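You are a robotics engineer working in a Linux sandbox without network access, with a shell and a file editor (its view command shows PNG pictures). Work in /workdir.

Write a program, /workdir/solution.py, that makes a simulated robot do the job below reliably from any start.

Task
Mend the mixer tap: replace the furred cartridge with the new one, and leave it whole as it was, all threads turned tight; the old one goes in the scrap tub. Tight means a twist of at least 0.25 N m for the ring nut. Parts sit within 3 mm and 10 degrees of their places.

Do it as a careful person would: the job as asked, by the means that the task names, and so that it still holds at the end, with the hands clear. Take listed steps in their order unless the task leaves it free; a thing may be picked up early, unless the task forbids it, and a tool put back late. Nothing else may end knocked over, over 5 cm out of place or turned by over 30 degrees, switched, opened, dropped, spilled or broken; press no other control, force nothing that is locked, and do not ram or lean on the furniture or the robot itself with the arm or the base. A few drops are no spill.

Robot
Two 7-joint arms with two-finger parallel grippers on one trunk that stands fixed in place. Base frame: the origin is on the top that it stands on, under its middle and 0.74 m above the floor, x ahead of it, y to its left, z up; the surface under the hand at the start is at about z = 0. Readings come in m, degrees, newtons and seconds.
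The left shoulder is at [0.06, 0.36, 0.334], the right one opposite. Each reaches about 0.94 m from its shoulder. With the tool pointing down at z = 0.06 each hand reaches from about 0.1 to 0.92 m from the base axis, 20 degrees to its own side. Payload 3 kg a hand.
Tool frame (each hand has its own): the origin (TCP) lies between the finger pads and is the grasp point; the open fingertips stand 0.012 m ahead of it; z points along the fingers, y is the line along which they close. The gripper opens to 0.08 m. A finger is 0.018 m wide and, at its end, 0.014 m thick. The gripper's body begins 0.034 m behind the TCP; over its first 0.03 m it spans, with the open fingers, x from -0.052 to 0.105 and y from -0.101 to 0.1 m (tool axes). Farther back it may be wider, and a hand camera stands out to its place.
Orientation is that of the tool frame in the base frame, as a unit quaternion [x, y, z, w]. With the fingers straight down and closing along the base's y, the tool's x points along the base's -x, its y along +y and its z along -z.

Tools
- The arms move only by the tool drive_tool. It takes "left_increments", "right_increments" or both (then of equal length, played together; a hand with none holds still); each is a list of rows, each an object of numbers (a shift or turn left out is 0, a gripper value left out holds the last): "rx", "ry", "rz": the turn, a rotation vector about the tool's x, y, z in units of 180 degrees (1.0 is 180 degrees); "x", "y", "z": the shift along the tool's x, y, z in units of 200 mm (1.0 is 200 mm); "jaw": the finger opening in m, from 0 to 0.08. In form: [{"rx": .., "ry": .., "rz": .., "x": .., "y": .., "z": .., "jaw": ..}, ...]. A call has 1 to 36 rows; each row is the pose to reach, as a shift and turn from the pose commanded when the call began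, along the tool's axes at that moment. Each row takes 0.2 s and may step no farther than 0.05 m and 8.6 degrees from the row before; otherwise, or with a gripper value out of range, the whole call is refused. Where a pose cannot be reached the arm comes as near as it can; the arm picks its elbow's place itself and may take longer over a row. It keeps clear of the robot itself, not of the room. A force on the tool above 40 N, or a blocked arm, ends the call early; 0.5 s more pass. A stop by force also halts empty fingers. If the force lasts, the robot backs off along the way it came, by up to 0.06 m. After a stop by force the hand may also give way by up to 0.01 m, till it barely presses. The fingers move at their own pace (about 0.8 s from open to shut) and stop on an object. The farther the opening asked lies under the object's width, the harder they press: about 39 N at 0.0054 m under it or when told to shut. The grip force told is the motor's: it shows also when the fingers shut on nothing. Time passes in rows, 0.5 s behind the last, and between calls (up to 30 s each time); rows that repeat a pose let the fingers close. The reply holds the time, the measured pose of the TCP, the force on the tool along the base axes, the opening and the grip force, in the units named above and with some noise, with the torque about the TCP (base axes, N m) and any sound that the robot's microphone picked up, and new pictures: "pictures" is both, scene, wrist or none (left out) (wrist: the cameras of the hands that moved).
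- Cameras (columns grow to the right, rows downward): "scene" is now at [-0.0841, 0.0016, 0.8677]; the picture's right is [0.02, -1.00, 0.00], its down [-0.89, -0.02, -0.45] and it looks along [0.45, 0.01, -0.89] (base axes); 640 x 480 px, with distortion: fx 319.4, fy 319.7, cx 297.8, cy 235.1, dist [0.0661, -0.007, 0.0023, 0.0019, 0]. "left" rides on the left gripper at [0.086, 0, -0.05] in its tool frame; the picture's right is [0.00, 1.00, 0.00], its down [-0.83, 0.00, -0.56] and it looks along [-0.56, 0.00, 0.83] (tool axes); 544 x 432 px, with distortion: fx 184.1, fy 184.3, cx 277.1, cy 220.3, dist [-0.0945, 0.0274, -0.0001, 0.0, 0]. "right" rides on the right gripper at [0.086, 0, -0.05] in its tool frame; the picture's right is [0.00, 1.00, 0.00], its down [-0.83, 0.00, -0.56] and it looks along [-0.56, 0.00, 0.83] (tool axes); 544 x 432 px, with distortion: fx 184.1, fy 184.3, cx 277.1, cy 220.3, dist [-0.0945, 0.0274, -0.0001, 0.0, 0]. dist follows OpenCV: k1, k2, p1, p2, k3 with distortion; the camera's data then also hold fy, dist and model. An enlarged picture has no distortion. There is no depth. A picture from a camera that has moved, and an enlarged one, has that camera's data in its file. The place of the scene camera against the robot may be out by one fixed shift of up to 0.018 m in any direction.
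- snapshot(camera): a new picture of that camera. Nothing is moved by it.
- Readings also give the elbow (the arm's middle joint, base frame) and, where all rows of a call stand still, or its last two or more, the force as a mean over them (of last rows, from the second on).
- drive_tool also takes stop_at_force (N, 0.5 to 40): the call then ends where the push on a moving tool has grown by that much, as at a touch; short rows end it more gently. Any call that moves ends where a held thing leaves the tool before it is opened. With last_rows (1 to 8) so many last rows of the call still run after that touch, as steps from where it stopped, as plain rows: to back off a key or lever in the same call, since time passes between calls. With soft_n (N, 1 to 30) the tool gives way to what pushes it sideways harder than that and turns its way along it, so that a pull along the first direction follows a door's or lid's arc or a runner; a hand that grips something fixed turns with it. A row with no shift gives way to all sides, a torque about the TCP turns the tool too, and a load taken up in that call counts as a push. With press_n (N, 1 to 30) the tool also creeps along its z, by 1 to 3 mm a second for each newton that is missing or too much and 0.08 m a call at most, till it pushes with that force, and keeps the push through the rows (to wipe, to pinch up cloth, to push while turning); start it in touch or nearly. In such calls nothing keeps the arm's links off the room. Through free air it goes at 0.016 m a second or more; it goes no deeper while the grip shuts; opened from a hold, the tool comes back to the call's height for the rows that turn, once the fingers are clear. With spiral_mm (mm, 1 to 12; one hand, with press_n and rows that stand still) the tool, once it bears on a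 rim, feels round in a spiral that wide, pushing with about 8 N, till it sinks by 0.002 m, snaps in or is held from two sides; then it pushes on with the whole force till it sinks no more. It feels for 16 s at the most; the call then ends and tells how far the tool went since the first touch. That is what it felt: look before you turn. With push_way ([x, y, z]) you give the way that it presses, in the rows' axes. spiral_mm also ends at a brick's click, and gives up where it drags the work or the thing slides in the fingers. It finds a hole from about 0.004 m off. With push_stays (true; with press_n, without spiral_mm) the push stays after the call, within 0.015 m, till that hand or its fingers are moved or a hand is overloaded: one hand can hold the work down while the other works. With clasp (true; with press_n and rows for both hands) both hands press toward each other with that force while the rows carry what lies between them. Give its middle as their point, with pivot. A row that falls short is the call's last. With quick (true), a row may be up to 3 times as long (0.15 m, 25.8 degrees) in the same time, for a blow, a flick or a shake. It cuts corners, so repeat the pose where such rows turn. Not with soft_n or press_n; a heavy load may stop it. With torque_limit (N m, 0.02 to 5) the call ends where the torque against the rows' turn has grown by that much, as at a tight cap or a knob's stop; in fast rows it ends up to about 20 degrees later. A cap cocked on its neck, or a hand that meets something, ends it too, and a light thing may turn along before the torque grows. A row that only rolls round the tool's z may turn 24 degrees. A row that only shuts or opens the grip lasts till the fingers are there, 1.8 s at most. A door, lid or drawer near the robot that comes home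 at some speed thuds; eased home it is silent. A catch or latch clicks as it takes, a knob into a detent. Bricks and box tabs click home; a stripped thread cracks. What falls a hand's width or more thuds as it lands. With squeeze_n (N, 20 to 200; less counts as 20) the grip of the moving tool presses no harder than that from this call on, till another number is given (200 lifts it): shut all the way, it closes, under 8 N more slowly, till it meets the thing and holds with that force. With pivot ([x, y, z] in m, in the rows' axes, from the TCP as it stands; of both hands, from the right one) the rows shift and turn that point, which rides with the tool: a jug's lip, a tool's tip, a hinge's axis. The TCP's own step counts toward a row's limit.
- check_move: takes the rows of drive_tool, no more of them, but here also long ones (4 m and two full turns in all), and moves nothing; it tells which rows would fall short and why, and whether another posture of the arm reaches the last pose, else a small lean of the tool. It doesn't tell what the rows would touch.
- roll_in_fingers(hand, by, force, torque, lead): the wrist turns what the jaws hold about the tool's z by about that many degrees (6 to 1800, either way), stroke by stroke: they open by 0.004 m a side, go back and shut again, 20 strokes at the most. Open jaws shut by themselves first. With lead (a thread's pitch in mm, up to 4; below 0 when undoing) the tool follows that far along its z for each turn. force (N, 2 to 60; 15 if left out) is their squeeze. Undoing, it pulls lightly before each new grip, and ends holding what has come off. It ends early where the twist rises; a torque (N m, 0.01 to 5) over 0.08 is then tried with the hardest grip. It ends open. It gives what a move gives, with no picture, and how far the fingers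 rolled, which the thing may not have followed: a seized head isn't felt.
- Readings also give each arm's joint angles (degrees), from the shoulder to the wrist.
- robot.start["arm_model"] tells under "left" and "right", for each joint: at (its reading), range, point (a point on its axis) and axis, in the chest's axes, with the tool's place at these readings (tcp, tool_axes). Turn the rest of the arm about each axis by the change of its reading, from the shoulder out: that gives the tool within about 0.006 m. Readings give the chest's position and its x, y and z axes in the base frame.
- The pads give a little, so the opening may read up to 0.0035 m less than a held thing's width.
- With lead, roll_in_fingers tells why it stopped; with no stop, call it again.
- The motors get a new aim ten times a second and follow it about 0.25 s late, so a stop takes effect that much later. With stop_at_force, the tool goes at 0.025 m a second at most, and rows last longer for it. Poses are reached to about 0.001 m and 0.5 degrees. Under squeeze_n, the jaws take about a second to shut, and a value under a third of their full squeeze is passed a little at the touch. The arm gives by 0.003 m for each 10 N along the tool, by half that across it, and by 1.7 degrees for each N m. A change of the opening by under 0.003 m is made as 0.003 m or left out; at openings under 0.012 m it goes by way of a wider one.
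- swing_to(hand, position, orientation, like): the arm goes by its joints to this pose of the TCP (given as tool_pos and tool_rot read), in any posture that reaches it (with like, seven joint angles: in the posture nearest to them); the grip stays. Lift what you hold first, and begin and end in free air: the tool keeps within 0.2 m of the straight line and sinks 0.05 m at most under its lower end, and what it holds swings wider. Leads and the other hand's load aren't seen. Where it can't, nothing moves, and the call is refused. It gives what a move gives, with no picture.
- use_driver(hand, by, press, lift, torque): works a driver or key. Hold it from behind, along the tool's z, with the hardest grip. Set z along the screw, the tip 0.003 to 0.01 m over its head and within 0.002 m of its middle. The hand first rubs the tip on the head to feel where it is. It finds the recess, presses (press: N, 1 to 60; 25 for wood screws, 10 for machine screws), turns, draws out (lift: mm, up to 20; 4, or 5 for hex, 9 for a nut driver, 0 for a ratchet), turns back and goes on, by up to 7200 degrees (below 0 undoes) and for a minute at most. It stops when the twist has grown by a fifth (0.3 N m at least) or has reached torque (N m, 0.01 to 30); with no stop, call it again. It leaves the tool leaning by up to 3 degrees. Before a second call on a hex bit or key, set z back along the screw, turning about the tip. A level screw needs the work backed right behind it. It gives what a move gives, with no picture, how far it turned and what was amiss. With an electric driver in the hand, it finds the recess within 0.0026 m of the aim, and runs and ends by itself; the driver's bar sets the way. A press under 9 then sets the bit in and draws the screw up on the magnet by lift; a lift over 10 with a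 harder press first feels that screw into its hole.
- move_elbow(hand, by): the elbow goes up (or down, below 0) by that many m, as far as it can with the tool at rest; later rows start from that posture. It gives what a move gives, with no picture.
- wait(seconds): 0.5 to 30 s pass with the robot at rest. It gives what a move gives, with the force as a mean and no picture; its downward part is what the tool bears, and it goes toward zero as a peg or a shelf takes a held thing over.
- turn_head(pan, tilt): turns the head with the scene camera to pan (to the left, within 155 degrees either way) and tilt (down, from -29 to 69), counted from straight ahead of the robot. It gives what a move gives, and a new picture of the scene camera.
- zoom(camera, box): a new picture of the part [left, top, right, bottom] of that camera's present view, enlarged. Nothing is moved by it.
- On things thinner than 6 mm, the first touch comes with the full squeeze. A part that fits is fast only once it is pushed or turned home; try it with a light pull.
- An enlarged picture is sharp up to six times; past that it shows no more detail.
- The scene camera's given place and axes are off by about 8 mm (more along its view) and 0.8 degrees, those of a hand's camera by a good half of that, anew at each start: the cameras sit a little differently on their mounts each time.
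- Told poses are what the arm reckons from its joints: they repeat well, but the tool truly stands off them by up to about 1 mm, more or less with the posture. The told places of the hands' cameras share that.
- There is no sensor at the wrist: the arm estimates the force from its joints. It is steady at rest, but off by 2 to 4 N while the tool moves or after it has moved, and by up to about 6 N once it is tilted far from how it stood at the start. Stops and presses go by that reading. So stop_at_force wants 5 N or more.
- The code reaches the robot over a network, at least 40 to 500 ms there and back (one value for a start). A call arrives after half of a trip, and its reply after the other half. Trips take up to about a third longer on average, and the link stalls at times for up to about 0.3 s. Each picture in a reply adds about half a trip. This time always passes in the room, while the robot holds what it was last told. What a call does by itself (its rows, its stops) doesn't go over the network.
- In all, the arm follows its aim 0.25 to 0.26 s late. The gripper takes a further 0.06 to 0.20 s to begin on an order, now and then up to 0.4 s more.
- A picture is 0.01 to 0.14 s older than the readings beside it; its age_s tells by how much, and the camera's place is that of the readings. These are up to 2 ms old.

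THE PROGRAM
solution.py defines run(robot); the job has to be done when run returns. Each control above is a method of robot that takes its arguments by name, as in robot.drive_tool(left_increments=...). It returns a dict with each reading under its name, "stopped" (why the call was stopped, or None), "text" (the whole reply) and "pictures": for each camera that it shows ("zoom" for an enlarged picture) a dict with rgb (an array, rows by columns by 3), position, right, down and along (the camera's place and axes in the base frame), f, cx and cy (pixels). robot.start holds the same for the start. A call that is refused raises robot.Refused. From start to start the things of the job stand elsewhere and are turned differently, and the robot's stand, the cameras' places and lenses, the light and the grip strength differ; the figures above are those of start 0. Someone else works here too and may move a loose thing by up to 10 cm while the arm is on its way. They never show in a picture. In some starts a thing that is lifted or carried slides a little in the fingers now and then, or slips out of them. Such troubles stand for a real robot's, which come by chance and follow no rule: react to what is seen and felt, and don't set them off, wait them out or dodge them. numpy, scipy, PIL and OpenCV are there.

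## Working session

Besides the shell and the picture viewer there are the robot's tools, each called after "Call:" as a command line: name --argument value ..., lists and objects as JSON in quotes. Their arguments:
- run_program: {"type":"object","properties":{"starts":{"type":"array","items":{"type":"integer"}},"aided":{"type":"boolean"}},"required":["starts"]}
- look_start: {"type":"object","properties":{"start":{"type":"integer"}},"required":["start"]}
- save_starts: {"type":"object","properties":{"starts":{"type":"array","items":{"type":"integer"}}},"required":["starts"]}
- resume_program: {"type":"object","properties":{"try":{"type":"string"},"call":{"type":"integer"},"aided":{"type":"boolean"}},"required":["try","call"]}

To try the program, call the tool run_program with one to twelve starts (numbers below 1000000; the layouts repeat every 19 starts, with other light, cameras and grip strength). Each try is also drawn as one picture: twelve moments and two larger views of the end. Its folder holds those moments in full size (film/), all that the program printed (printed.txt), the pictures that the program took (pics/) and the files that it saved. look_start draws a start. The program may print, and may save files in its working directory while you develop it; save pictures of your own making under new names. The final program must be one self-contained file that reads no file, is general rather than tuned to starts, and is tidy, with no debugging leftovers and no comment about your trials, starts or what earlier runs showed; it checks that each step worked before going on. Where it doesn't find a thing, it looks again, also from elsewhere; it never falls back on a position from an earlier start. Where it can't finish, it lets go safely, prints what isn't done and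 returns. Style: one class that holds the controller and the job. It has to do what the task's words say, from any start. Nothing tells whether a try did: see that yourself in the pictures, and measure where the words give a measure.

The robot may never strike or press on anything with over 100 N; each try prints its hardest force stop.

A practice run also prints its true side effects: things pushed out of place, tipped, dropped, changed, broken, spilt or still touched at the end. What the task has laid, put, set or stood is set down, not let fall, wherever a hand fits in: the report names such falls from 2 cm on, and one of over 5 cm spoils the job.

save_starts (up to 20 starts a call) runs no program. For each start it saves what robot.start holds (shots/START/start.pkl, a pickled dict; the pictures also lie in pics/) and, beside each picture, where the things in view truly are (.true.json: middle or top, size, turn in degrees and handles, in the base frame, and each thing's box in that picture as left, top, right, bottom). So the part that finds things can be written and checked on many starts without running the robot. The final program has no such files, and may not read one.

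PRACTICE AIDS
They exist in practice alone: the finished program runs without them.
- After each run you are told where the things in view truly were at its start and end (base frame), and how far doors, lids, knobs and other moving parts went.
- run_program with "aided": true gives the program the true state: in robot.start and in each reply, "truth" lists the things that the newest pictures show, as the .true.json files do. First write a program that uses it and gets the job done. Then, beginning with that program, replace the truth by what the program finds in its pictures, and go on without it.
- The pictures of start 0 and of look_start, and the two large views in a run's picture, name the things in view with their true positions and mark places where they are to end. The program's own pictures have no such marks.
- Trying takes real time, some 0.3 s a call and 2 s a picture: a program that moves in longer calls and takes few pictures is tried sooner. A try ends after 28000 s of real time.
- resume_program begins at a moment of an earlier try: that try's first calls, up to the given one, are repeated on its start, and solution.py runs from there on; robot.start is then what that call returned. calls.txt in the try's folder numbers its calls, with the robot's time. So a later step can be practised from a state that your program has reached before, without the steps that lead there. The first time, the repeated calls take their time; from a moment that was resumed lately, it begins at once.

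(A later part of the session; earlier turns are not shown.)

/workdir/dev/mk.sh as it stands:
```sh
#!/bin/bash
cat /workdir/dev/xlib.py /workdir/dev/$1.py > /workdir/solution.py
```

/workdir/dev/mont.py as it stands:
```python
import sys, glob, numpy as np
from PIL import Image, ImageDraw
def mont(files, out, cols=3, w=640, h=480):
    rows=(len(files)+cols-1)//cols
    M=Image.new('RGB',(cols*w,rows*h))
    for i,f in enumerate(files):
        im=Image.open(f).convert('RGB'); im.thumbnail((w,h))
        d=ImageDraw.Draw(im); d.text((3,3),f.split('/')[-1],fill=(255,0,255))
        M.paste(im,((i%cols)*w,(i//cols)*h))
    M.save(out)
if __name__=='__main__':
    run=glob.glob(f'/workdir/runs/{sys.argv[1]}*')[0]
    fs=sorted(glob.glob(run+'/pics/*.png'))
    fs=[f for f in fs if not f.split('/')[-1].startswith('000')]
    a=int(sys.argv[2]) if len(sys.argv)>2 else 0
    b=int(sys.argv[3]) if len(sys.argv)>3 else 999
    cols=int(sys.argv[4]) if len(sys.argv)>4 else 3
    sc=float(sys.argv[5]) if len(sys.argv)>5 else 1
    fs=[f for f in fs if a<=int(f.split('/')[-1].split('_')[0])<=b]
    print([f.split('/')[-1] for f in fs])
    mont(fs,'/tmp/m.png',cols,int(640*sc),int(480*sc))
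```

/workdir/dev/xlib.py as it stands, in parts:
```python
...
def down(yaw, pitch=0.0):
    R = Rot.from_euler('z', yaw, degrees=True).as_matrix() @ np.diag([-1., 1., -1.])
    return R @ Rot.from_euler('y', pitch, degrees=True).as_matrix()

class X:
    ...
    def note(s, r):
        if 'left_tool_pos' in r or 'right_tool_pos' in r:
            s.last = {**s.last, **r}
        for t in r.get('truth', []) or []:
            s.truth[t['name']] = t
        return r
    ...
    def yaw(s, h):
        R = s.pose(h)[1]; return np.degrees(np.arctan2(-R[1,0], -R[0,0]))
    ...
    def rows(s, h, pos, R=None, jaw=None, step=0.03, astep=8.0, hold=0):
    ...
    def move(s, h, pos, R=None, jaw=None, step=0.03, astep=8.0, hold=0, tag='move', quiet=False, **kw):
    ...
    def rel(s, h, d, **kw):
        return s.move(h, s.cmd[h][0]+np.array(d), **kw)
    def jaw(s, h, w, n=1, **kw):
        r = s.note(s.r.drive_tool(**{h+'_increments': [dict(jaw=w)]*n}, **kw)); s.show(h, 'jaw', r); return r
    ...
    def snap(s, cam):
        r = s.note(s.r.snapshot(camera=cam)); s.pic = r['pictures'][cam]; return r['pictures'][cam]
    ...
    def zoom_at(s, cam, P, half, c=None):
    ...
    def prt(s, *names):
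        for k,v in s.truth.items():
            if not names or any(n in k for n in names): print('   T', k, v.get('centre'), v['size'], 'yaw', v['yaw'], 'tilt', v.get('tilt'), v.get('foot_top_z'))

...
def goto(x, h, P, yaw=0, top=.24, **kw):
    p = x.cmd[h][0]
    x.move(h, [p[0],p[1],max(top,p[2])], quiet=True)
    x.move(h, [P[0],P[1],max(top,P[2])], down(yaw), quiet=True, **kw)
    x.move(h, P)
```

Call:
resume_program --try "012_start0" --call 180 --aided true

```text
start 0: the program ran to its end; ended at 503 s after 38 calls; force stops 0; side effects: none; picture: runs/013_start0/film.png
truly, at the start (base frame, m): new cartridge middle [0.297, 0.049, 0.04], turned -61.0 degrees; dome cover middle [0.305, 0.2, 0.135], turned -90.0 degrees; mixer handle middle [0.268, 0.2, 0.174], turned -90.0 degrees; scrap tub top [0.294, -0.166, 0.004], turned -54.0 degrees; leaflet middle [0.561, 0.079, 0.133], turned -74.0 degrees
truly, at the end (base frame, m): new cartridge middle [0.303, 0.2, 0.135], turned -91.0 degrees; hot stop ring middle [0.45, -0.14, 0.005], turned -90.0 degrees; stem adapter middle [0.451, -0.22, 0.008], turned -90.0 degrees; ring nut middle [0.305, 0.2, 0.134], turned 85.0 degrees; dome cover middle [0.22, 0.0, 0.017], turned -90.0 degrees; mixer handle middle [0.364, -0.31, 0.018], turned -90.0 degrees; furred cartridge middle [0.293, -0.165, 0.044], turned -90.0 degrees; scrap tub top [0.294, -0.166, 0.004], turned -54.0 degrees; leaflet middle [0.561, 0.079, 0.133], turned -74.0 degrees; scrap tub middle [0.294, -0.166, 0.02], turned -54.0 degrees
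[move] t=436.0 p=[0.3047, 0.1998, 0.1418] yaw=10.1 z=[ 0.0002 -0.002  -1.    ] F=[1.2, -0.4, -0.1] M=[0.11, 0.22, -0.15] w=0.0736 g=0.0 
[jaw] t=438.0 p=[0.3047, 0.1999, 0.1418] yaw=10.2 z=[ 0.  0. -1.] F=[1.3, -0.5, -0.1] M=[0.71, 0.2, 0.01] w=0.0476 g=39.1 
1 cmd -0.3 got -0.01 [0.79, 0.22, 0.17] [1.2, -2.1, 0.1] 89.0 []
2 cmd -0.6 got -0.06 [-0.46, 0.2, -0.08] [1.4, -0.8, 1.5] 89.0 []
3 cmd -0.9 got -0.47 [-0.49, 0.24, 0.08] [1.2, -1.0, 1.7] 88.0 []
4 cmd -1.2 got -0.62 [-0.54, 0.25, 0.03] [1.8, 1.1, -0.1] 88.0 []
5 cmd -1.5 got -0.96 [-0.47, 0.26, 0.17] [1.9, 1.3, -0.1] 88.0 []
6 cmd -1.8 got -1.35 [-0.52, 0.27, 0.17] [1.8, 0.6, -0.1] 87.0 []
7 cmd -2.1 got -1.51 [0.81, 0.27, 0.19] [1.2, -2.1, 0.1] 87.0 []
8 cmd -2.4 got -1.84 [-0.48, 0.29, 0.16] [1.5, -1.1, 1.9] 87.0 []
9 cmd -2.7 got -2.16 [-0.49, 0.29, 0.21] [2.2, 1.5, 0.0] 87.0 []
10 cmd -3.0 got -2.49 [0.73, 0.22, 0.4] [1.6, -1.0, 0.0] 87.0 []
11 cmd -3.3 got -2.66 [0.75, 0.21, 0.29] [1.6, -0.6, 0.2] 86.0 []
12 cmd -3.6 got -2.94 [0.72, 0.21, 0.4] [1.9, -0.5, 0.0] 86.0 []
13 cmd -3.9 got -3.23 [0.72, 0.19, 0.41] [1.7, -0.6, -0.1] 86.0 []
14 cmd -4.2 got -3.62 [0.75, 0.16, 0.3] [0.9, -1.8, -0.1] 86.0 []
[jaw] t=464.6 p=[0.3048, 0.1999, 0.1415] yaw=6.1 z=[ 0.  0. -1.] F=[1.1, -0.2, -0.4] M=[0.16, 0.06, -0.08] w=0.0696 g=0.0 
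[roll_in_fingers] t=472.6 p=[0.3049, 0.1998, 0.1415] yaw=-54.0 z=[-0.0018  0.0009 -1.    ] F=[0.2, -1.0, 0.2] M=[0.22, -0.04, -0.12] w=0.0722 g=0.0 
       ['fingers rolled: 60.0', 'strokes: 1']
   T ring nut [0.305, 0.2, 0.134] [0.049, 0.049, 0.014] yaw 85.0 tilt 0 [0.127, 0.142]
[roll_in_fingers] t=487.5 p=[0.3051, 0.1998, 0.1415] yaw=-59.2 z=[-0.0035  0.002  -1.    ] F=[1.0, 0.6, 0.3] M=[0.05, 0.08, -0.25] w=0.0736 g=0.1 
       ['fingers rolled: 60.0', 'strokes: 1']
   T ring nut [0.305, 0.2, 0.134] [0.049, 0.049, 0.014] yaw 85.0 tilt 0 [0.127, 0.142]
[roll_in_fingers] t=502.5 p=[0.3055, 0.1991, 0.1419] yaw=-58.2 z=[-0.0025  0.0037 -1.    ] F=[0.7, 0.4, 1.1] M=[0.0, 0.13, -0.25] w=0.0736 g=0.0 
       ['fingers rolled: 60.0', 'strokes: 1']
   T ring nut [0.305, 0.2, 0.134] [0.049, 0.049, 0.014] yaw 85.0 tilt 0 [0.127, 0.142]
```

```bash
cd /workdir; cat > dev/e11.py <<'EOF'
def run(robot):
    x = X(robot); h='right'
    T = np.array([.305,.2,0])
    x.cmd[h]=(x.cmd[h][0], down(x.yaw(h)))
    x.move(h, T+[0,0,.142], down(25), hold=2)
    x.jaw(h,0,n=3)
    def cy():
        c=x.snap(h); r=c['right']; return np.degrees(np.arctan2(-r[0], r[1]))
    y0=cy()
    for a in (1,2,3,4,5,6,7,8,10,12,15,18,22,26):
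        x.move(h, None, down(25-a), astep=1, hold=3, quiet=True)
        l=x.last; y=cy(); t=x.truth['ring nut']
        print('cmd', -a, 'got', round(y-y0,2), l['right_moment'], l['right_wrist_force'], t['yaw'], [k for k in l['text'].split('\n') if 'heard' in k])
    x.jaw(h,.075)
    x.move(h, None, down(0))
    D=np.array([.22,0,0])
    goto(x,h,D+[0,0,.025],jaw=.08); x.jaw(h,0,n=3)
    goto(x,h,T+[0,0,.185])
    x.move(h, T+[0,0,.135], step=.003, stop_at_force=6); x.snap(h); x.prt('dome')
    for i in range(5): x.rel(h,[0,0,-.002], step=.001, hold=2)
    x.snap(h); x.prt('dome')
    x.rel(h,[0,0,.004]); x.jaw(h,.08)
    D=np.array([.45,-.14,0])
    goto(x,h,D+[0,0,.013],jaw=.05); x.jaw(h,0,n=3)
    goto(x,h,T+[0,0,.19])
    x.move(h, T+[0,0,.16], step=.003, stop_at_force=6); x.snap(h); x.prt('stop ring')
    x.jaw(h,.04)
    D=np.array([.4505,-.22,0])
    goto(x,h,D+[0,0,.016],jaw=.04); x.jaw(h,0,n=3)
    goto(x,h,T+[0,0,.198])
    x.move(h, T+[0,0,.17], step=.003, stop_at_force=6); x.snap(h); x.prt('adapter')
    for i in range(6): x.rel(h,[0,0,-.002], step=.001, hold=2)
    x.snap(h); x.prt('adapter')
EOF
dev/mk.sh e11
```

```text
(no output)
```

Call:
resume_program --try "012_start0" --call 180 --aided true

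```text
start 0: the program ran to its end; ended at 540 s after 76 calls; force stops 0; side effects: mx adapter is still touched; picture: runs/014_start0/film.png
truly, at the start (base frame, m): new cartridge middle [0.297, 0.049, 0.04], turned -61.0 degrees; dome cover middle [0.305, 0.2, 0.135], turned -90.0 degrees; mixer handle middle [0.268, 0.2, 0.174], turned -90.0 degrees; scrap tub top [0.294, -0.166, 0.004], turned -54.0 degrees; leaflet middle [0.561, 0.079, 0.133], turned -74.0 degrees
truly, at the end (base frame, m): new cartridge middle [0.303, 0.2, 0.134], turned -91.0 degrees; hot stop ring middle [0.305, 0.2, 0.158], turned -90.0 degrees; stem adapter middle [0.305, 0.201, 0.172], turned -90.0 degrees; ring nut middle [0.305, 0.2, 0.134], turned 80.0 degrees; dome cover middle [0.305, 0.2, 0.135], turned -90.0 degrees; mixer handle middle [0.364, -0.31, 0.018], turned -90.0 degrees; furred cartridge middle [0.293, -0.165, 0.044], turned -90.0 degrees; scrap tub top [0.294, -0.166, 0.004], turned -54.0 degrees; leaflet middle [0.561, 0.079, 0.133], turned -74.0 degrees; scrap tub middle [0.294, -0.166, 0.02], turned -54.0 degrees
0, 0.02] w=0.0548 g=38.7 
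[jaw] t=493.7 p=[0.3049, 0.2, 0.1427] yaw=-0.0 z=[ 0.002  0.002 -1.   ] F=[1.3, -1.8, 1.9] M=[0.26, 0.05, 0.02] w=0.08 g=0.2 
[move] t=500.6 p=[0.4507, -0.1398, 0.0131] yaw=0.1 z=[ 0.004 -0.004 -1.   ] F=[1.5, 0.2, 1.4] M=[0.11, 0.25, -0.14] w=0.0498 g=0.1 
[jaw] t=502.3 p=[0.4504, -0.1398, 0.013] yaw=0.1 z=[-0.002 -0.004 -1.   ] F=[1.0, 0.5, 1.2] M=[-0.02, 0.19, -0.16] w=0.024 g=38.9 
[move] t=508.9 p=[0.3052, 0.2001, 0.1891] yaw=0.2 z=[-0.004 -0.004 -1.   ] F=[1.3, -0.8, 0.0] M=[0.07, -0.01, -0.09] w=0.024 g=39.3 
[move] t=511.7 p=[0.3051, 0.2005, 0.1655] yaw=0.2 z=[-0.004 -0.002 -1.   ] F=[1.1, -0.6, 0.5] M=[0.1, 0.09, 0.06] w=0.024 g=38.9 
       ['stopped in row 10 (right hand): force']
   T hot stop ring [0.305, 0.201, 0.158] [0.025, 0.024, 0.01] yaw -90.0 tilt 0 [0.153, 0.163]
[jaw] t=512.9 p=[0.3049, 0.1999, 0.1654] yaw=0.2 z=[-0.004 -0.004 -1.   ] F=[0.9, -0.7, 0.1] M=[0.11, 0.1, -0.02] w=0.04 g=0.1 
[move] t=520.1 p=[0.4516, -0.2197, 0.0159] yaw=0.1 z=[-0.004 -0.004 -1.   ] F=[1.5, -0.4, 1.7] M=[0.2, 0.03, -0.19] w=0.04 g=0.0 
[jaw] t=521.8 p=[0.4513, -0.2198, 0.0161] yaw=0.1 z=[-0.004 -0.004 -1.   ] F=[1.4, -0.4, 1.9] M=[0.22, 0.01, -0.19] w=0.0146 g=39.4 
[move] t=528.7 p=[0.3052, 0.2001, 0.1979] yaw=0.2 z=[-0.004 -0.002 -1.   ] F=[1.4, -0.8, 1.9] M=[0.12, 0.15, -0.13] w=0.0146 g=39.0 
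[move] t=530.7 p=[0.3052, 0.2003, 0.1853] yaw=0.2 z=[-0.004 -0.002 -1.   ] F=[2.2, 1.1, -0.2] M=[0.05, 0.12, -0.11] w=0.0146 g=38.9 
       ['stopped in row 7 (right hand): force']
   T stem adapter [0.305, 0.2, 0.178] [0.015, 0.015, 0.016] yaw -90.0 tilt 0 [0.17, 0.186]
[move] t=532.4 p=[0.3052, 0.2003, 0.1853] yaw=0.2 z=[-0.004 -0.002 -1.   ] F=[1.3, -0.7, 4.4] M=[0.04, 0.13, -0.12] w=0.0146 g=38.9 
[move] t=533.9 p=[0.3053, 0.2004, 0.1851] yaw=0.2 z=[-0.004 -0.002 -1.   ] F=[0.8, -1.9, 8.0] M=[0.01, 0.14, -0.1] w=0.0146 g=38.9 
[move] t=535.3 p=[0.3054, 0.2004, 0.1847] yaw=0.2 z=[-0.004 -0.    -1.   ] F=[0.9, 0.0, 9.2] M=[0.07, 0.14, -0.09] w=0.0146 g=39.4 
[move] t=536.8 p=[0.3054, 0.2004, 0.1826] yaw=0.2 z=[-0.004 -0.    -1.   ] F=[0.7, 0.1, 9.4] M=[0.05, 0.06, -0.06] w=0.0146 g=38.9 
[move] t=538.2 p=[0.3053, 0.2008, 0.1813] yaw=0.2 z=[-0.004 -0.    -1.   ] F=[0.1, -0.4, 9.9] M=[0.06, 0.02, -0.06] w=0.0146 g=38.5 
[move] t=539.7 p=[0.3054, 0.2005, 0.18] yaw=0.2 z=[-0.004 -0.    -1.   ] F=[0.1, -1.3, 12.3] M=[0.0, 0.1, 0.0] w=0.0146 g=38.9 
   T stem adapter [0.305, 0.201, 0.172] [0.015, 0.015, 0.016] yaw -90.0 tilt 0 [0.164, 0.18]
```

```bash
cd /workdir; R=$(ls -d runs/* | tail -1); echo $R; cat $R/printed.txt | sed 's/z=\[[^]]*\]//' | head -40
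```

```text
runs/014_start0
[move] t=436.2 p=[0.3045, 0.2, 0.1424] yaw=25.1  F=[1.4, -0.2, -1.0] M=[0.07, 0.12, -0.2] w=0.0736 g=0.0 
[jaw] t=438.2 p=[0.3047, 0.1997, 0.1424] yaw=25.1  F=[1.2, 0.8, -0.8] M=[-0.41, -0.08, -0.34] w=0.0484 g=39.0 
cmd -1 got -0.56 [-0.27, -0.02, -0.13] [1.1, -0.4, -0.1] 89.0 []
cmd -2 got -1.35 [-0.15, 0.13, 0.11] [1.4, 0.7, -0.6] 89.0 []
cmd -3 got -2.53 [0.17, 0.14, 0.05] [1.4, 0.5, 0.0] 88.0 []
cmd -4 got -3.55 [0.14, 0.07, 0.18] [1.0, -0.6, 3.6] 88.0 []
cmd -5 got -4.46 [-0.17, -0.12, -0.09] [1.1, -0.1, 3.0] 88.0 []
cmd -6 got -5.7 [-0.09, -0.03, 0.0] [1.5, -0.2, 2.6] 88.0 []
cmd -7 got -6.65 [-0.01, 0.03, 0.04] [1.3, -0.6, 2.7] 88.0 []
cmd -8 got -7.76 [-0.35, -0.23, 0.07] [0.9, 0.1, 2.8] 88.0 []
cmd -10 got -10.02 [-0.24, -0.07, -0.27] [1.0, 0.2, 3.7] 88.0 []
cmd -12 got -11.72 [-0.73, -0.27, -0.33] [2.9, 0.8, 4.3] 88.0 []
cmd -15 got -14.0 [-0.65, -0.17, 0.27] [3.1, 2.0, 3.7] 87.0 []
cmd -18 got -16.84 [-0.36, 0.07, 0.4] [1.9, -1.5, 5.9] 85.0 []
cmd -22 got -20.78 [0.6, -0.07, 0.57] [0.3, -1.0, 2.0] 82.0 []
cmd -26 got -24.55 [0.76, -0.1, 0.73] [0.6, -1.4, 0.8] 80.0 []
[jaw] t=465.8 p=[0.305, 0.1998, 0.1424] yaw=-1.1  F=[0.6, -1.3, -0.9] M=[0.08, -0.02, -0.2] w=0.0756 g=0.1 
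[move] t=466.6 p=[0.3051, 0.1998, 0.1425] yaw=-0.0  F=[0.7, -1.0, -1.1] M=[0.03, -0.02, -0.17] w=0.0756 g=0.1 
[move] t=472.7 p=[0.2197, -0.0005, 0.0257] yaw=-0.1  F=[0.3, -0.5, -0.4] M=[0.05, 0.0, -0.12] w=0.08 g=0.1 
[jaw] t=474.2 p=[0.2196, -0.0005, 0.0252] yaw=-0.0  F=[0.5, -0.6, -0.3] M=[0.12, -0.02, -0.16] w=0.0548 g=39.0 
[move] t=479.8 p=[0.3051, 0.2002, 0.1853] yaw=-0.0  F=[0.5, -1.5, 0.0] M=[0.29, 0.05, -0.14] w=0.0548 g=38.0 
[move] t=483.6 p=[0.3052, 0.2002, 0.1443] yaw=-0.0  F=[0.9, -1.9, 2.9] M=[0.31, -0.08, -0.02] w=0.0548 g=39.0 
       ['stopped in row 16 (right hand): force']
   T dome cover [0.305, 0.2, 0.136] [0.056, 0.056, 0.034] yaw -90.0 tilt 0 [0.119, 0.153]
[move] t=485.3 p=[0.3052, 0.2004, 0.1442] yaw=-0.0  F=[0.3, -3.2, 6.8] M=[0.28, -0.07, -0.03] w=0.0548 g=38.3 
[move] t=486.8 p=[0.3052, 0.2003, 0.1442] yaw=-0.0  F=[0.1, -2.9, 10.3] M=[0.28, -0.03, -0.05] w=0.0548 g=39.0 
[move] t=488.2 p=[0.3052, 0.2005, 0.1441] yaw=0.1  F=[-1.1, -7.1, 15.0] M=[0.22, -0.01, 0.02] w=0.0548 g=39.0 
[move] t=489.6 p=[0.3052, 0.2005, 0.144] yaw=-0.0  F=[-1.2, -6.2, 18.3] M=[0.19, 0.0, 0.0] w=0.0548 g=38.9 
[move] t=491.1 p=[0.3049, 0.2001, 0.1428] yaw=-0.0  F=[-2.4, -10.6, 21.3] M=[0.16, 0.02, 0.03] w=0.0548 g=39.5 
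       ['heard: snap']
   T dome cover [0.305, 0.2, 0.135] [0.056, 0.056, 0.034] yaw -90.0 tilt 0 [0.118, 0.152]
[move] t=492.2 p=[0.3049, 0.2001, 0.1428] yaw=-0.0  F=[-1.0, -7.1, 13.3] M=[0.25, 0.0, 0.02] w=0.0548 g=38.7 
[jaw] t=493.7 p=[0.3049, 0.2, 0.1427] yaw=-0.0  F=[1.3, -1.8, 1.9] M=[0.26, 0.05, 0.02] w=0.08 g=0.2 
[move] t=500.6 p=[0.4507, -0.1398, 0.0131] yaw=0.1  F=[1.5, 0.2, 1.4] M=[0.11, 0.25, -0.14] w=0.0498 g=0.1 
[jaw] t=502.3 p=[0.4504, -0.1398, 0.013] yaw=0.1  F=[1.0, 0.5, 1.2] M=[-0.02, 0.19, -0.16] w=0.024 g=38.9 
[move] t=508.9 p=[0.3052, 0.2001, 0.1891] yaw=0.2  F=[1.3, -0.8, 0.0] M=[0.07, -0.01, -0.09] w=0.024 g=39.3 
[move] t=511.7 p=[0.3051, 0.2005, 0.1655] yaw=0.2  F=[1.1, -0.6, 0.5] M=[0.1, 0.09, 0.06] w=0.024 g=38.9 
       ['stopped in row 10 (right hand): force']
   T hot stop ring [0.305, 0.201, 0.158] [0.025, 0.024, 0.01] yaw -90.0 tilt 0 [0.153, 0.163]
[jaw] t=512.9 p=[0.3049, 0.1999, 0.1654] yaw=0.2  F=[0.9, -0.7, 0.1] M=[0.11, 0.1, -0.02] w=0.04 g=0.1 
```

```bash
cd /workdir; cat > dev/e12.py <<'EOF'
def run(robot):
    x = X(robot); h='right'
    T = np.array(x.truth['dome cover']['centre']); T[2]=0
    x.cmd[h]=(x.cmd[h][0], down(0))
    x.move(h, [.35,-.15,.42], down(0), quiet=True)
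    log=[]
    def view(off, z, yaw):
        x.move(h, T+down(yaw)@np.array([off[0],off[1],0])+[0,0,z], down(yaw), quiet=True, hold=1)
        pic=x.zoom_at(h, T+[-.005,0,.192], .035)
        log.append(dict(pic=pic, pos=x.last[h+'_tool_pos'], rot=x.last[h+'_tool_rot'], q=x.last[h+'_joint angles']))
    x.move(h, T+[0,0,.35], quiet=True)
    for off,z,yaw in [((0,0),.33,0),((0,0),.27,0),((0,0),.215,0),((-.07,0),.23,0),((-.02,.05),.23,0),((-.02,-.05),.23,0),
                      ((0,0),.215,-30),((0,0),.215,30),((0,0),.215,60),((0,0),.215,90),((-.07,0),.23,90),((0,0),.30,90),((0,0),.215,120),((0,0),.215,150),((0,0),.215,180),((0,0),.30,180),((0,0),.215,210),((0,0),.215,240)]:
        view(off,z,yaw)
    x.move(h, T+[0,0,.3], down(120), quiet=True); x.move(h, [.35,-.15,.3], down(0), quiet=True)
    fing=[]
    for w in (.08,.05,.02):
        x.jaw(h,w,n=2); fing.append((x.last[h+'_gripper_width'], x.snap(h), x.note(robot.zoom(camera=h, box=[150,220,400,400]))['pictures']['zoom']))
    pickle.dump(dict(T=T,log=log,fing=fing), open('calib.pkl','wb'))
    if abs(T[0]-.305)+abs(T[1]-.2)>1e-3: return
    def chk(h,P,yaw):
        p0,R0=x.cmd[h]; rows=[]
        for Q in ([P[0],P[1],.3],P):
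            d=R0.T@(np.array(Q)-p0)/.2; rows.append(dict(x=d[0],y=d[1],z=d[2],rz=-yaw/180))
        r=robot.check_move(**{h+'_increments':[{k:float(v) for k,v in w.items()} for w in rows]})
        return r
    r=chk('right',[.1,-.3,.06],0); print({k:v for k,v in r.items() if k!='truth'})
    for P in [(.173,-.158),(.18,-.174),(.154,-.136),(.131,-.062),(.112,.016),(.14,-.027),(.168,.101),(.202,.187),(.369,-.256),(.308,-.241),(.235,-.148),(.3,-.36)]:
        print(P, round(np.hypot(P[0]-.06,P[1]+.36),3), ''.join('o' if 'every row is in reach' in chk('right',[*P,.06],a)['text'] else '.' for a in range(-90,271,30)))
EOF
dev/mk.sh e12
```

```text
(no output)
```

Call:
run_program --starts '[0,1,5]' --aided true

```text
start 0: the program ran to its end; ended at 75 s after 206 calls; force stops 0; side effects: none; picture: runs/015_start0/film.png
truly, at the start (base frame, m): new cartridge middle [0.297, 0.049, 0.04], turned -61.0 degrees; dome cover middle [0.305, 0.2, 0.135], turned -90.0 degrees; mixer handle middle [0.268, 0.2, 0.174], turned -90.0 degrees; scrap tub top [0.294, -0.166, 0.004], turned -54.0 degrees; leaflet middle [0.561, 0.079, 0.133], turned -74.0 degrees
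truly, at the end (base frame, m): new cartridge middle [0.297, 0.049, 0.04], turned -61.0 degrees; dome cover middle [0.305, 0.2, 0.135], turned -90.0 degrees; mixer handle middle [0.268, 0.2, 0.174], turned -90.0 degrees; scrap tub top [0.294, -0.166, 0.004], turned -54.0 degrees; scrap tub middle [0.294, -0.166, 0.02], turned -54.0 degrees; leaflet middle [0.561, 0.079, 0.133], turned -74.0 degrees
[jaw] t=46.8 p=[0.3496, -0.1497, 0.2999] yaw=0.1 z=[ 0.004 -0.002 -1.   ] F=[-0.4, 0.5, 0.6] M=[-0.05, -0.11, -0.16] w=0.08 g=0.1 
[jaw] t=48.7 p=[0.3496, -0.1497, 0.2999] yaw=0.1 z=[ 0.004 -0.002 -1.   ] F=[-0.4, 0.5, 0.5] M=[-0.05, -0.11, -0.16] w=0.05 g=0.1 
[jaw] t=50.8 p=[0.3496, -0.1497, 0.2998] yaw=0.1 z=[ 0.004 -0.002 -1.   ] F=[-0.5, 0.5, 0.6] M=[-0.07, -0.12, -0.14] w=0.02 g=0.0 
{'stopped': None, 'text': "right hand would fall short: row 1, 2 (row 1: the arm would meet the robot's body; short by 0.123 m and 0.0 degrees; no clear posture reaches the last pose from here)", 'right hand would fall short': "row 1, 2 (row 1: the arm would meet the robot's body; short by 0.123 m and 0.0 degrees; no clear posture reaches the last pose from here)", 'pictures': {}}
(0.173, -0.158) 0.231 .............
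(0.18, -0.174) 0.221 .............
(0.154, -0.136) 0.243 .............
(0.131, -0.062) 0.306 .oooooooooooo
(0.112, 0.016) 0.38 ..o.oo..oooo.
(0.14, -0.027) 0.342 ..ooooooooooo
(0.168, 0.101) 0.473 .oooooooooooo
(0.202, 0.187) 0.565 ...oo.ooooo.o
(0.369, -0.256) 0.326 ooooooooooooo
(0.308, -0.241) 0.275 oooooooooo...
(0.235, -0.148) 0.275 ooooooooooo..
(0.3, -0.36) 0.24 .............

start 1: the program ran to its end; ended at 5 s after 2 calls; force stops 0; side effects: none; picture: runs/015_start1/film.png
truly, at the start (base frame, m): new cartridge middle [0.273, -0.073, 0.04], turned 28.0 degrees; dome cover middle [0.355, 0.05, 0.135], turned -90.0 degrees; mixer handle middle [0.318, 0.05, 0.174], turned -90.0 degrees; scrap tub top [0.308, -0.241, 0.004], turned 26.0 degrees; leaflet middle [0.567, -0.037, 0.133], turned -96.0 degrees
truly, at the end (base frame, m): new cartridge middle [0.273, -0.073, 0.04], turned 28.0 degrees; dome cover middle [0.355, 0.05, 0.135], turned -90.0 degrees; mixer handle middle [0.318, 0.05, 0.174], turned -90.0 degrees; scrap tub top [0.308, -0.241, 0.004], turned 26.0 degrees; leaflet middle [0.567, -0.037, 0.133], turned -96.0 degrees; scrap tub middle [0.308, -0.241, 0.02], turned 26.0 degrees
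[ABORT] t=4.9 p=[0.3548, 0.0432, 0.3525] yaw=-0.0 z=[-0.002 -0.002 -1.   ] F=[-1.8, 0.9, -1.3] M=[-0.09, -0.36, 0.07] w=0.08 g=0.0 
       ['right hand out of reach, approached as far as the arm can: row 8 (row 8: the arm would meet the other arm; short by 0.008 m and 0.0 degrees)']

start 5: the program ran to its end; ended at 12 s after 11 calls; force stops 0; side effects: none; picture: runs/015_start5/film.png
truly, at the start (base frame, m): new cartridge middle [0.406, 0.008, 0.04], turned 26.0 degrees; dome cover middle [0.355, 0.2, 0.135], turned -90.0 degrees; mixer handle middle [0.318, 0.2, 0.174], turned -90.0 degrees; scrap tub top [0.235, -0.148, 0.004], turned -79.0 degrees; leaflet middle [0.643, 0.177, 0.133], turned -84.0 degrees
truly, at the end (base frame, m): new cartridge middle [0.406, 0.008, 0.04], turned 26.0 degrees; dome cover middle [0.355, 0.2, 0.135], turned -90.0 degrees; mixer handle middle [0.318, 0.2, 0.174], turned -90.0 degrees; scrap tub top [0.235, -0.148, 0.004], turned -79.0 degrees; leaflet middle [0.643, 0.177, 0.133], turned -84.0 degrees
[ABORT] t=11.6 p=[0.3905, 0.2343, 0.2306] yaw=-0.0 z=[ 0.  0. -1.] F=[2.0, -1.9, -0.1] M=[0.23, 0.36, 0.05] w=0.0802 g=0.1 
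       ['right hand out of reach, approached as far as the arm can: row 3 (row 3: the arm would meet the other arm; short by 0.022 m and 0.0 degrees)']
```

```bash
cd /workdir; cat > dev/cal.py <<'EOF'
import pickle, sys, numpy as np, cv2
from scipy.spatial.transform import Rotation as Rot
from scipy.optimize import least_squares
np.set_printoptions(precision=4, suppress=True, linewidth=200)
def dots(pic):
    im=cv2.GaussianBlur(pic['rgb'].astype(np.float32),(0,0),1)
    r,g,b=im[...,0],im[...,1],im[...,2]
    out=[]
    for s in ((r-np.maximum(g,b))/(r+20), (b-r)/(b+20)):
        n,lab,st,cen=cv2.connectedComponentsWithStats((s>.3).astype(np.uint8))
        c=[i for i in range(1,n) if st[i,4]>40]
        out.append([(i,cen[i],st[i,4],s,lab) for i in c])
    best=min(((np.linalg.norm(a[1]-b[1])+200*abs(np.log(a[4][a[4]==a[0]].size/b[4][b[4]==b[0]].size)),a,b) for a in out[0] for b in out[1]), key=lambda t:t[0])
    res=[]
    for k,(i,c,area,s,lab) in enumerate(best[1:]):
        lin=(r-g) if k==0 else (b-r)
        m=cv2.dilate((lab==i).astype(np.uint8),np.ones((9,9),np.uint8))>0
        ringm=m&~(cv2.dilate((lab==i).astype(np.uint8),np.ones((5,5),np.uint8))>0)
        lo=np.median(lin[ringm]); hi=np.median(lin[lab==i])
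        w=np.clip(((lin-lo)/(hi-lo)-.2)/.6,0,1)*m
        yy,xx=np.nonzero(m); ww=w[m]
        res.append([(xx*ww).sum()/ww.sum(),(yy*ww).sum()/ww.sum()])
    return np.array(res)
def axes(p): return np.array([p['right'],p['down'],p['along']]).T
def solve(log, uv, idx, zfix=.192, verbose=True):
    def res(v, idx=idx):
        dR=Rot.from_rotvec(v[:3]).as_matrix(); dt=v[3:6]
        P=np.array([[v[6],v[7],zfix],[v[8],v[9],zfix]]); o=[]
        for i in idx:
            p=log[i]['pic']; A=axes(p); c=(P-p['position']-A@dt)@(A@dR)
            o.append(((c[:,:2]/c[:,2:]-(uv[i]-[p['cx'],p['cy']])/p['f'])*c[:,2:]).ravel()*1000)
        return np.concatenate(o)
    T=log[0]['T']
    s=least_squares(res,np.r_[np.zeros(6),T[0],T[1],T[0],T[1]])
    return s.x, res(s.x, range(len(log))).reshape(-1,4)
if __name__=='__main__':
    d=pickle.load(open(sys.argv[1],'rb')); log=d['log']
    for l in log: l['T']=d['T']
    uv=[dots(l['pic']) for l in log]
    for l in log[::4]:
        R=Rot.from_quat(l['rot']).as_matrix(); print('mount', R.T@(l['pic']['position']-l['pos']), (R.T@axes(l['pic']))[:,2], l['pic']['f'], l['pic']['rgb'].shape)
    for idx in (range(len(log)), [0,2,3,4,5,9,14], [1,2,3,7,9,14],[0,2,9,14,15],[0,2,3,9,10,14,15]):
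        v,r=solve(log,uv,list(idx))
        print(list(idx),'\n  rot deg',np.degrees(v[:3]),'t mm',v[3:6]*1000,'dots',(v[6:].reshape(2,2)-d['T'][:2]).ravel()*1000,'rms',r.std())
        if len(idx)>10: print(r.round(2))
EOF
python3 dev/cal.py runs/015_start0/calib.pkl
```

```text
Traceback (most recent call last):
  File "/workdir/dev/cal.py", line 39, in <module>
    uv=[dots(l['pic']) for l in log]
        ~~~~^^^^^^^^^^
  File "/workdir/dev/cal.py", line 13, in dots
    best=min(((np.linalg.norm(a[1]-b[1])+200*abs(np.log(a[4][a[4]==a[0]].size/b[4][b[4]==b[0]].size)),a,b) for a in out[0] for b in out[1]), key=lambda t:t[0])
ValueError: min() iterable argument is empty
```

```bash
cd /workdir; python3 dev/mont.py 015_start0 1 60 6 0.5
```

```text
['005_zoom.png', '007_zoom.png', '009_zoom.png', '012_zoom.png', '014_zoom.png', '016_zoom.png', '019_zoom.png', '021_zoom.png', '023_zoom.png', '026_zoom.png', '028_zoom.png', '030_zoom.png', '033_zoom.png', '035_zoom.png', '037_zoom.png', '040_zoom.png', '042_zoom.png', '044_zoom.png', '049_right.png', '050_zoom.png', '053_right.png', '054_zoom.png', '056_right.png', '057_zoom.png']
```

View /tmp/m.png

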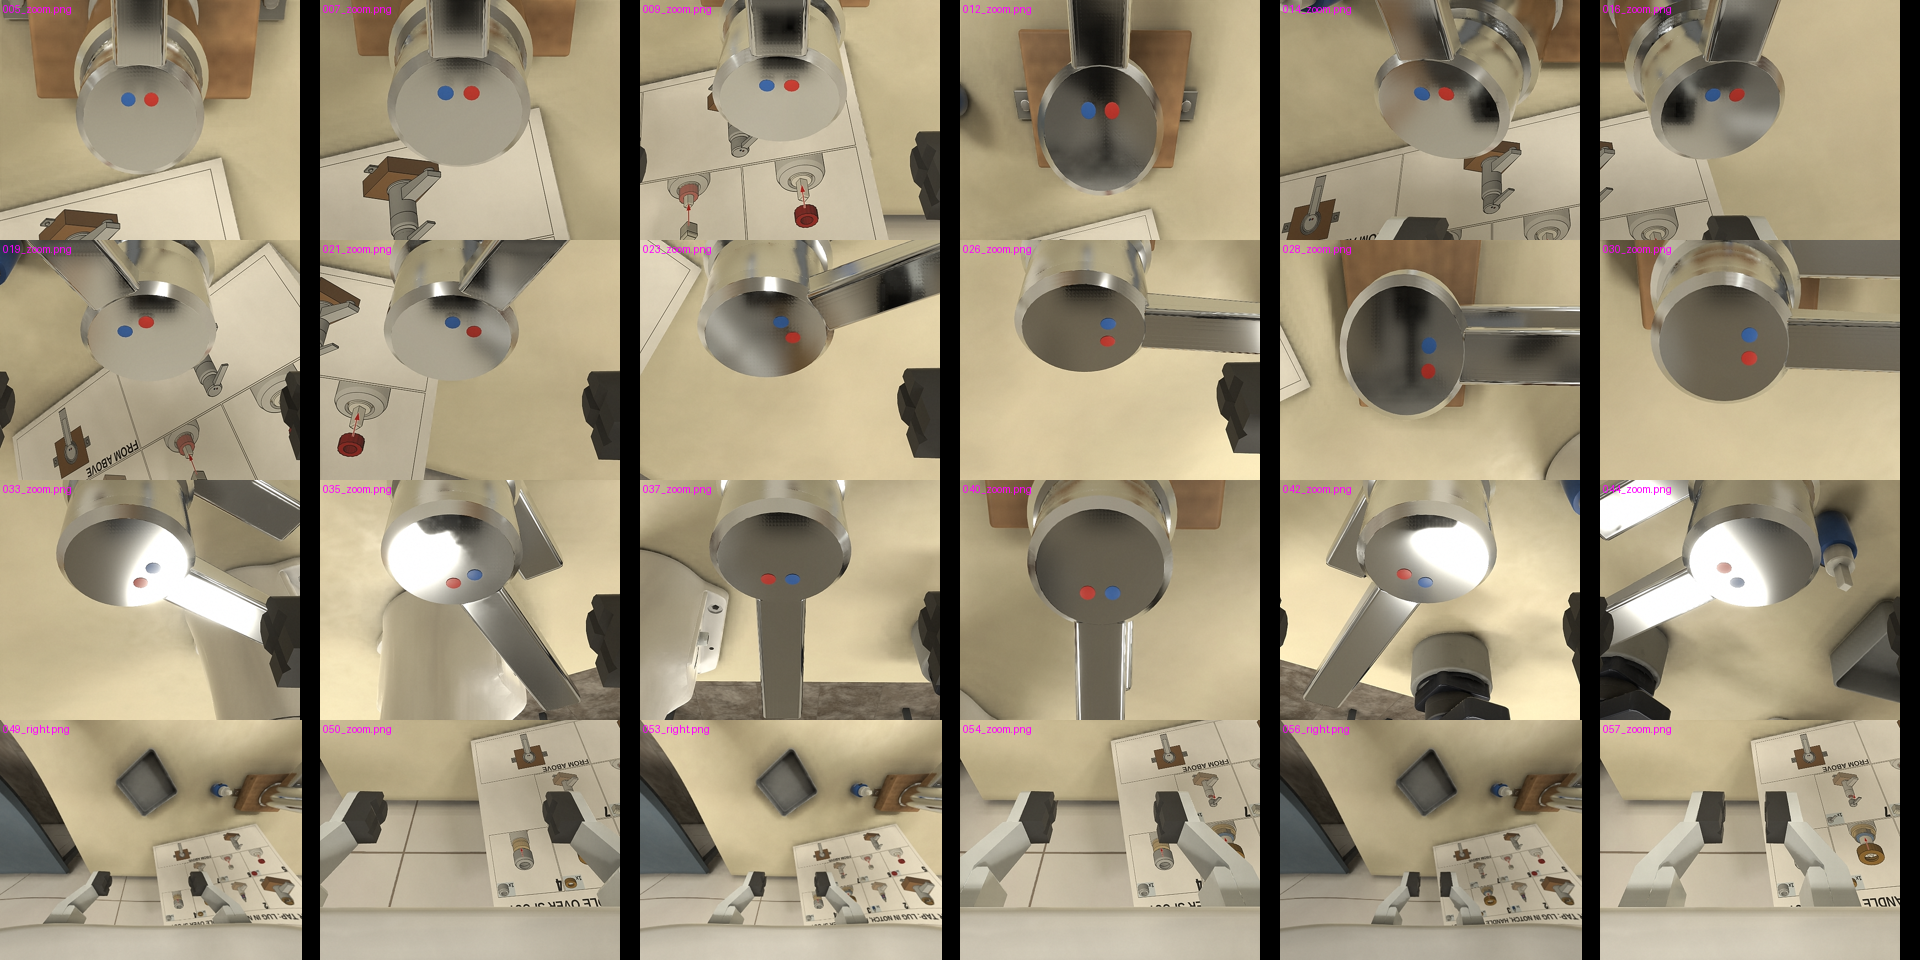

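```bash
cd /workdir; python3 - <<'EOF'
s=open('dev/cal.py').read()
a=s.index('def dots'); b=s.index('def axes')
s=s[:a]+'''def proj(p,P):
    c=(P-p['position'])@axes(p); return c[...,:2]/c[...,2:]*p['f']+[p['cx'],p['cy']]
def dots(pic,T):
    res=.0001; g=np.arange(-300,301)*res
    P=np.stack([*np.meshgrid(T[0]+g,T[1]+g),np.full((601,601),.192)],-1)
    uv=proj(pic,P).astype(np.float32)
    im=cv2.remap(pic['rgb'].astype(np.float32),uv[...,0],uv[...,1],cv2.INTER_LINEAR,borderMode=cv2.BORDER_REPLICATE)+10
    r,gr,b=im.transpose(2,0,1)
    k=np.hypot(*np.mgrid[-40:41,-40:41])*res
    ker=(k<.0023)/(k<.0023).sum()-((k>.003)&(k<.004))/((k>.003)&(k<.004)).sum()
    out=[]
    for ch,lin in ((np.log(r/gr),r-gr),(np.log(b/r),b-r)):
        s=cv2.filter2D(ch,-1,ker.astype(np.float32)); 
        if out:
            d=np.hypot(*(np.mgrid[:601,:601]-np.array(out[0][::-1])[:,None,None]))*res; s[abs(d-.008)>.0015]=-1
        j,i=np.unravel_index(s.argmax(),s.shape)
        w=lin[j-40:j+41,i-40:i+41]; lo=np.median(w[(k>.0032)&(k<.004)]); hi=np.median(w[k<.0018])
        w=np.clip(((w-lo)/(hi-lo)-.25)/.5,0,1)*(k<.0035)
        yy,xx=np.mgrid[-40:41,-40:41]
        out.append([i+(w*xx).sum()/w.sum(),j+(w*yy).sum()/w.sum()])
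    out=np.array(out)
    return proj(pic,np.c_[T[:2]+(out-300)*res,[.192,.192]])
'''+s[b:]
s=s.replace("dots(l['pic'])","dots(l['pic'],d['T'])")
open('dev/cal.py','w').write(s)
EOF
python3 dev/cal.py runs/015_start0/calib.pkl
```

```text
mount [ 0.0856 -0.0003 -0.05  ] [-0.5615  0.0003  0.8275] 1079.9 (435, 544, 3)
mount [ 0.0857 -0.0004 -0.0502] [-0.5617  0.0014  0.8275] 616.4 (435, 544, 3)
mount [ 0.0863 -0.0005 -0.0502] [-0.5627  0.0024  0.8266] 634.0 (435, 544, 3)
mount [ 0.0869  0.0001 -0.0502] [-0.5639 -0.0004  0.8259] 645.6 (435, 544, 3)
mount [ 0.0864  0.0004 -0.0502] [-0.5635 -0.002   0.826 ] 654.6 (435, 544, 3)
[0, 1, 2, 3, 4, 5, 6, 7, 8, 9, 10, 11, 12, 13, 14, 15, 16, 17] 
  rot deg [-0.1007  0.2074 -0.2125] t mm [ 3.3944  5.4955 -6.7693] dots [-8.2925  3.6832 -8.2693 -4.3341] rms 0.16920523865107986
[[-0.17  0.13 -0.19  0.16]
 [-0.04  0.09 -0.05  0.11]
 [ 0.08 -0.12  0.07 -0.1 ]
 [-0.03 -0.05 -0.04 -0.02]
 [-0.1  -0.16 -0.13 -0.14]
 [ 0.27  0.02  0.26  0.06]
 [-0.26 -0.13 -0.26 -0.1 ]
 [ 0.13  0.03  0.09  0.07]
 [ 0.12 -0.11  0.12 -0.08]
 [ 0.17  0.    0.16  0.04]
 [-0.08  0.3  -0.1   0.3 ]
 [-0.2  -0.11 -0.21 -0.1 ]
 [ 0.08  0.21  0.19  0.3 ]
 [-0.39 -0.12 -0.39 -0.11]
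 [-0.08 -0.25 -0.08 -0.24]
 [ 0.38 -0.12  0.4  -0.11]
 [ 0.15  0.06  0.18  0.07]
 [ 0.06  0.1  -0.09  0.11]]
[0, 2, 3, 4, 5, 9, 14] 
  rot deg [-0.2171  0.0976 -0.2355] t mm [ 3.6499  5.1426 -6.965 ] dots [-8.3566  3.6482 -8.3539 -4.3726] rms 0.18631049507071343
[1, 2, 3, 7, 9, 14] 
  rot deg [-0.2527  0.1091 -0.4282] t mm [ 3.5609  5.0778 -6.7187] dots [-8.3439  3.5608 -8.3166 -4.4492] rms 0.21372805131651013
[0, 2, 9, 14, 15] 
  rot deg [  0.6459  27.5574 -41.0777] t mm [-59.6106  28.9945  11.1919] dots [-8.0555 -3.8768 -2.1503 -8.9661] rms 15.73884849442904
[0, 2, 3, 9, 10, 14, 15] 
  rot deg [-0.1055  0.2641 -0.2993] t mm [ 3.3124  5.4427 -6.4297] dots [-8.283   3.6729 -8.2602 -4.3173] rms 0.19354561651069432
```

```bash
cd /workdir; cat > /tmp/b.py <<'EOF'
import sys; sys.path.insert(0,'/workdir/dev')
from cal import *
d=pickle.load(open('runs/015_start0/calib.pkl','rb')); log=d['log']
for l in log: l['T']=d['T']
uv=[dots(l['pic'],d['T']) for l in log]
s,c=.5625,np.sqrt(1-.5625**2)
M=np.array([[0,1,0],[-c,0,-s],[-s,0,c]]).T
for l in log:
    R=Rot.from_quat(l['rot']).as_matrix(); A=axes(l['pic'])
    Rc=A@M.T
    print((1000*(l['pic']['position']-Rc@[.0862,0,-.05]-l['pos'])).round(2), Rot.from_matrix(Rc@R.T).as_rotvec(degrees=True).round(2), l['pos'], l['q'])
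for l in log:
    R=Rot.from_quat(l['rot']).as_matrix(); A=axes(l['pic']); Rc=A@M.T
    l['pic']['position']=l['pos']+Rc@[.0862,0,-.05]
v,r=solve(log,uv,range(18)); print('tool pos+cam rot: rot deg',np.degrees(v[:3]),'t mm',v[3:6]*1000,'dots',(v[6:].reshape(2,2)-d['T'][:2]).ravel()*1000,'rms',r.std())
for l in log:
    R=Rot.from_quat(l['rot']).as_matrix(); A=R@M
    l['pic']['position']=l['pos']+R@[.0862,0,-.05]; l['pic']['right'],l['pic']['down'],l['pic']['along']=A.T
v,r=solve(log,uv,range(18)); print('tool pose: rot deg',np.degrees(v[:3]),'t mm',v[3:6]*1000,'dots',(v[6:].reshape(2,2)-d['T'][:2]).ravel()*1000,'rms',r.std())
for s in range(0,19,2):
    st=pickle.load(open(f'shots/{s}/start.pkl','rb'))
    for h in ('left','right'):
        p=st['pictures'][h]; Rc=axes(p)@M.T; R=Rot.from_quat(st[h+'_tool_rot']).as_matrix()
        print(s,h,(1000*(p['position']-Rc@[.0862,0,-.05]-st[h+'_tool_pos'])).round(1), Rot.from_matrix(Rc@R.T).as_rotvec(degrees=True).round(2), end=' | ')
    print()
EOF
python3 /tmp/b.py
```

```text
[ 0.54 -0.3  -0.08] [ 0.04  0.07 -0.03] [0.3047, 0.2001, 0.3307] [33.6, 13.3, 35.6, 104.4, -8.4, 64.9, 72.0]
[ 0.34 -0.49  0.03] [ 0.02  0.07 -0.01] [0.3049, 0.2002, 0.2706] [34.5, 16.9, 34.4, 109.1, -11.1, 57.3, 73.8]
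[ 0.36 -0.4   0.26] [ 0.12  0.05 -0.  ] [0.3046, 0.2, 0.2152] [35.9, 21.4, 32.6, 111.8, -14.6, 50.8, 76.0]
[ 0.12 -0.3   0.1 ] [ 0.14  0.08 -0.02] [0.3756, 0.1998, 0.2306] [33.6, 25.1, 30.2, 103.5, -14.9, 55.4, 70.0]
[ 0.45 -0.33  0.13] [ 0.1   0.06 -0.01] [0.3253, 0.25, 0.2305] [40.5, 29.3, 30.4, 97.5, -16.9, 57.9, 76.7]
[ 0.25 -0.42 -0.16] [0.05 0.06 0.07] [0.3253, 0.1498, 0.2299] [31.3, 13.4, 32.3, 119.7, -9.3, 49.3, 69.0]
[ 0.44 -0.37 -0.06] [0.09 0.08 0.01] [0.3051, 0.2, 0.2155] [40.2, 20.4, 27.8, 112.1, -11.8, 50.2, 104.1]
[ 0.28 -0.27 -0.22] [ 0.12  0.05 -0.04] [0.305, 0.2001, 0.2155] [32.5, 22.2, 36.2, 111.8, -16.3, 51.0, 47.1]
[ 0.29 -0.32  0.21] [ 0.11  0.16 -0.03] [0.305, 0.2003, 0.2153] [28.7, 23.4, 40.6, 111.7, -19.3, 51.4, 19.0]
[ 0.36 -0.46  0.37] [ 0.05  0.13 -0.07] [0.3047, 0.2002, 0.2154] [23.3, 25.8, 46.8, 111.3, -23.6, 52.8, -8.0]
[ 0.11 -0.28  0.33] [ 0.1   0.03 -0.01] [0.305, 0.2702, 0.2302] [33.5, 35.6, 43.2, 93.8, -27.1, 61.6, -5.2]
[ 0.13 -0.41  0.14] [ 0.01  0.04 -0.04] [0.3046, 0.2001, 0.3009] [20.9, 18.3, 50.0, 106.8, -16.0, 62.0, -12.8]
[ 0.31 -0.5   0.34] [ 0.07  0.06 -0.07] [0.3044, 0.2, 0.2151] [19.3, 27.8, 51.4, 111.1, -26.9, 53.8, -36.1]
[ 0.21 -0.45  0.21] [ 0.05  0.02 -0.03] [0.3048, 0.2006, 0.2156] [15.6, 30.6, 56.1, 110.6, -31.0, 55.2, -63.6]
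[-0.15 -0.19  0.41] [ 0.09  0.17 -0.05] [0.3054, 0.1996, 0.2157] [11.7, 33.6, 60.9, 110.5, -35.4, 56.8, -91.1]
[ 0.47 -0.11  0.18] [0.1  0.15 0.02] [0.305, 0.1998, 0.3005] [6.4, 28.2, 68.7, 106.1, -29.0, 65.6, -94.8]
[ 0.24 -0.2   0.27] [ 0.08  0.13 -0.01] [0.3051, 0.2002, 0.2154] [8.5, 38.0, 65.7, 109.7, -40.4, 59.6, -117.9]
[ 0.25 -0.47  0.19] [ 0.04  0.08 -0.  ] [0.3047, 0.2003, 0.2156] [6.1, 41.9, 69.6, 109.4, -45.1, 62.0, -145.5]
tool pos+cam rot: rot deg [-0.0874  0.177  -0.241 ] t mm [ 3.4358  5.654  -6.9048] dots [-8.4995  4.0066 -8.4726 -4.0131] rms 0.16456957004081837
tool pose: rot deg [-0.0821  0.1623 -0.2357] t mm [ 3.4628  5.6787 -6.8708] dots [-8.4228  3.9498 -8.3944 -4.0663] rms 0.14594072852630743
0 left [-0.6  0.1 -0.3] [ 0.07  0.12 -0.02] | 0 right [ 0.5 -0.5 -0.2] [0.09 0.14 0.02] | 
2 left [-0.6 -0.  -0.4] [-0.04 -0.03 -0.01] | 2 right [ 0.3 -0.5  0.1] [ 0.02 -0.01  0.04] | 
4 left [ 0.2  0.4 -0.7] [-0.02  0.09  0.06] | 4 right [-0.5 -0.8  0. ] [-0.1   0.05 -0.  ] | 
6 left [-0.6  0.5 -0.3] [-0.    0.08  0.06] | 6 right [ 0.8 -0.5 -0.9] [-0.01  0.01  0.04] | 
8 left [ 0.4  0.4 -0.5] [-0.    0.    0.02] | 8 right [-0.6 -0.5  0.1] [-0.01 -0.03 -0.06] | 
10 left [ 0.3 -0.9 -0.8] [ 0.06  0.09 -0.02] | 10 right [ 0.1  1.  -0.2] [0.1  0.06 0.01] | 
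12 left [ 0.5 -0.6 -0.4] [ 0.01  0.03 -0.16] | 12 right [-0.4  0.7 -0. ] [ 0.06  0.09 -0.09] | 
14 left [-0.4 -0.3 -0.3] [-0.06  0.03 -0.04] | 14 right [ 0.7 -0.6  0.2] [-0.01  0.02  0.03] | 
16 left [-0.2 -0.7 -0.6] [0.02 0.07 0.  ] | 16 right [ 0.6  0.1 -0. ] [ 0.02  0.01 -0.05] | 
18 left [ 0.4  0.9 -0.4] [-0.01 -0.07  0.  ] | 18 right [-0.9 -0.5  0.1] [-0.04 -0.07 -0.04] | 
```

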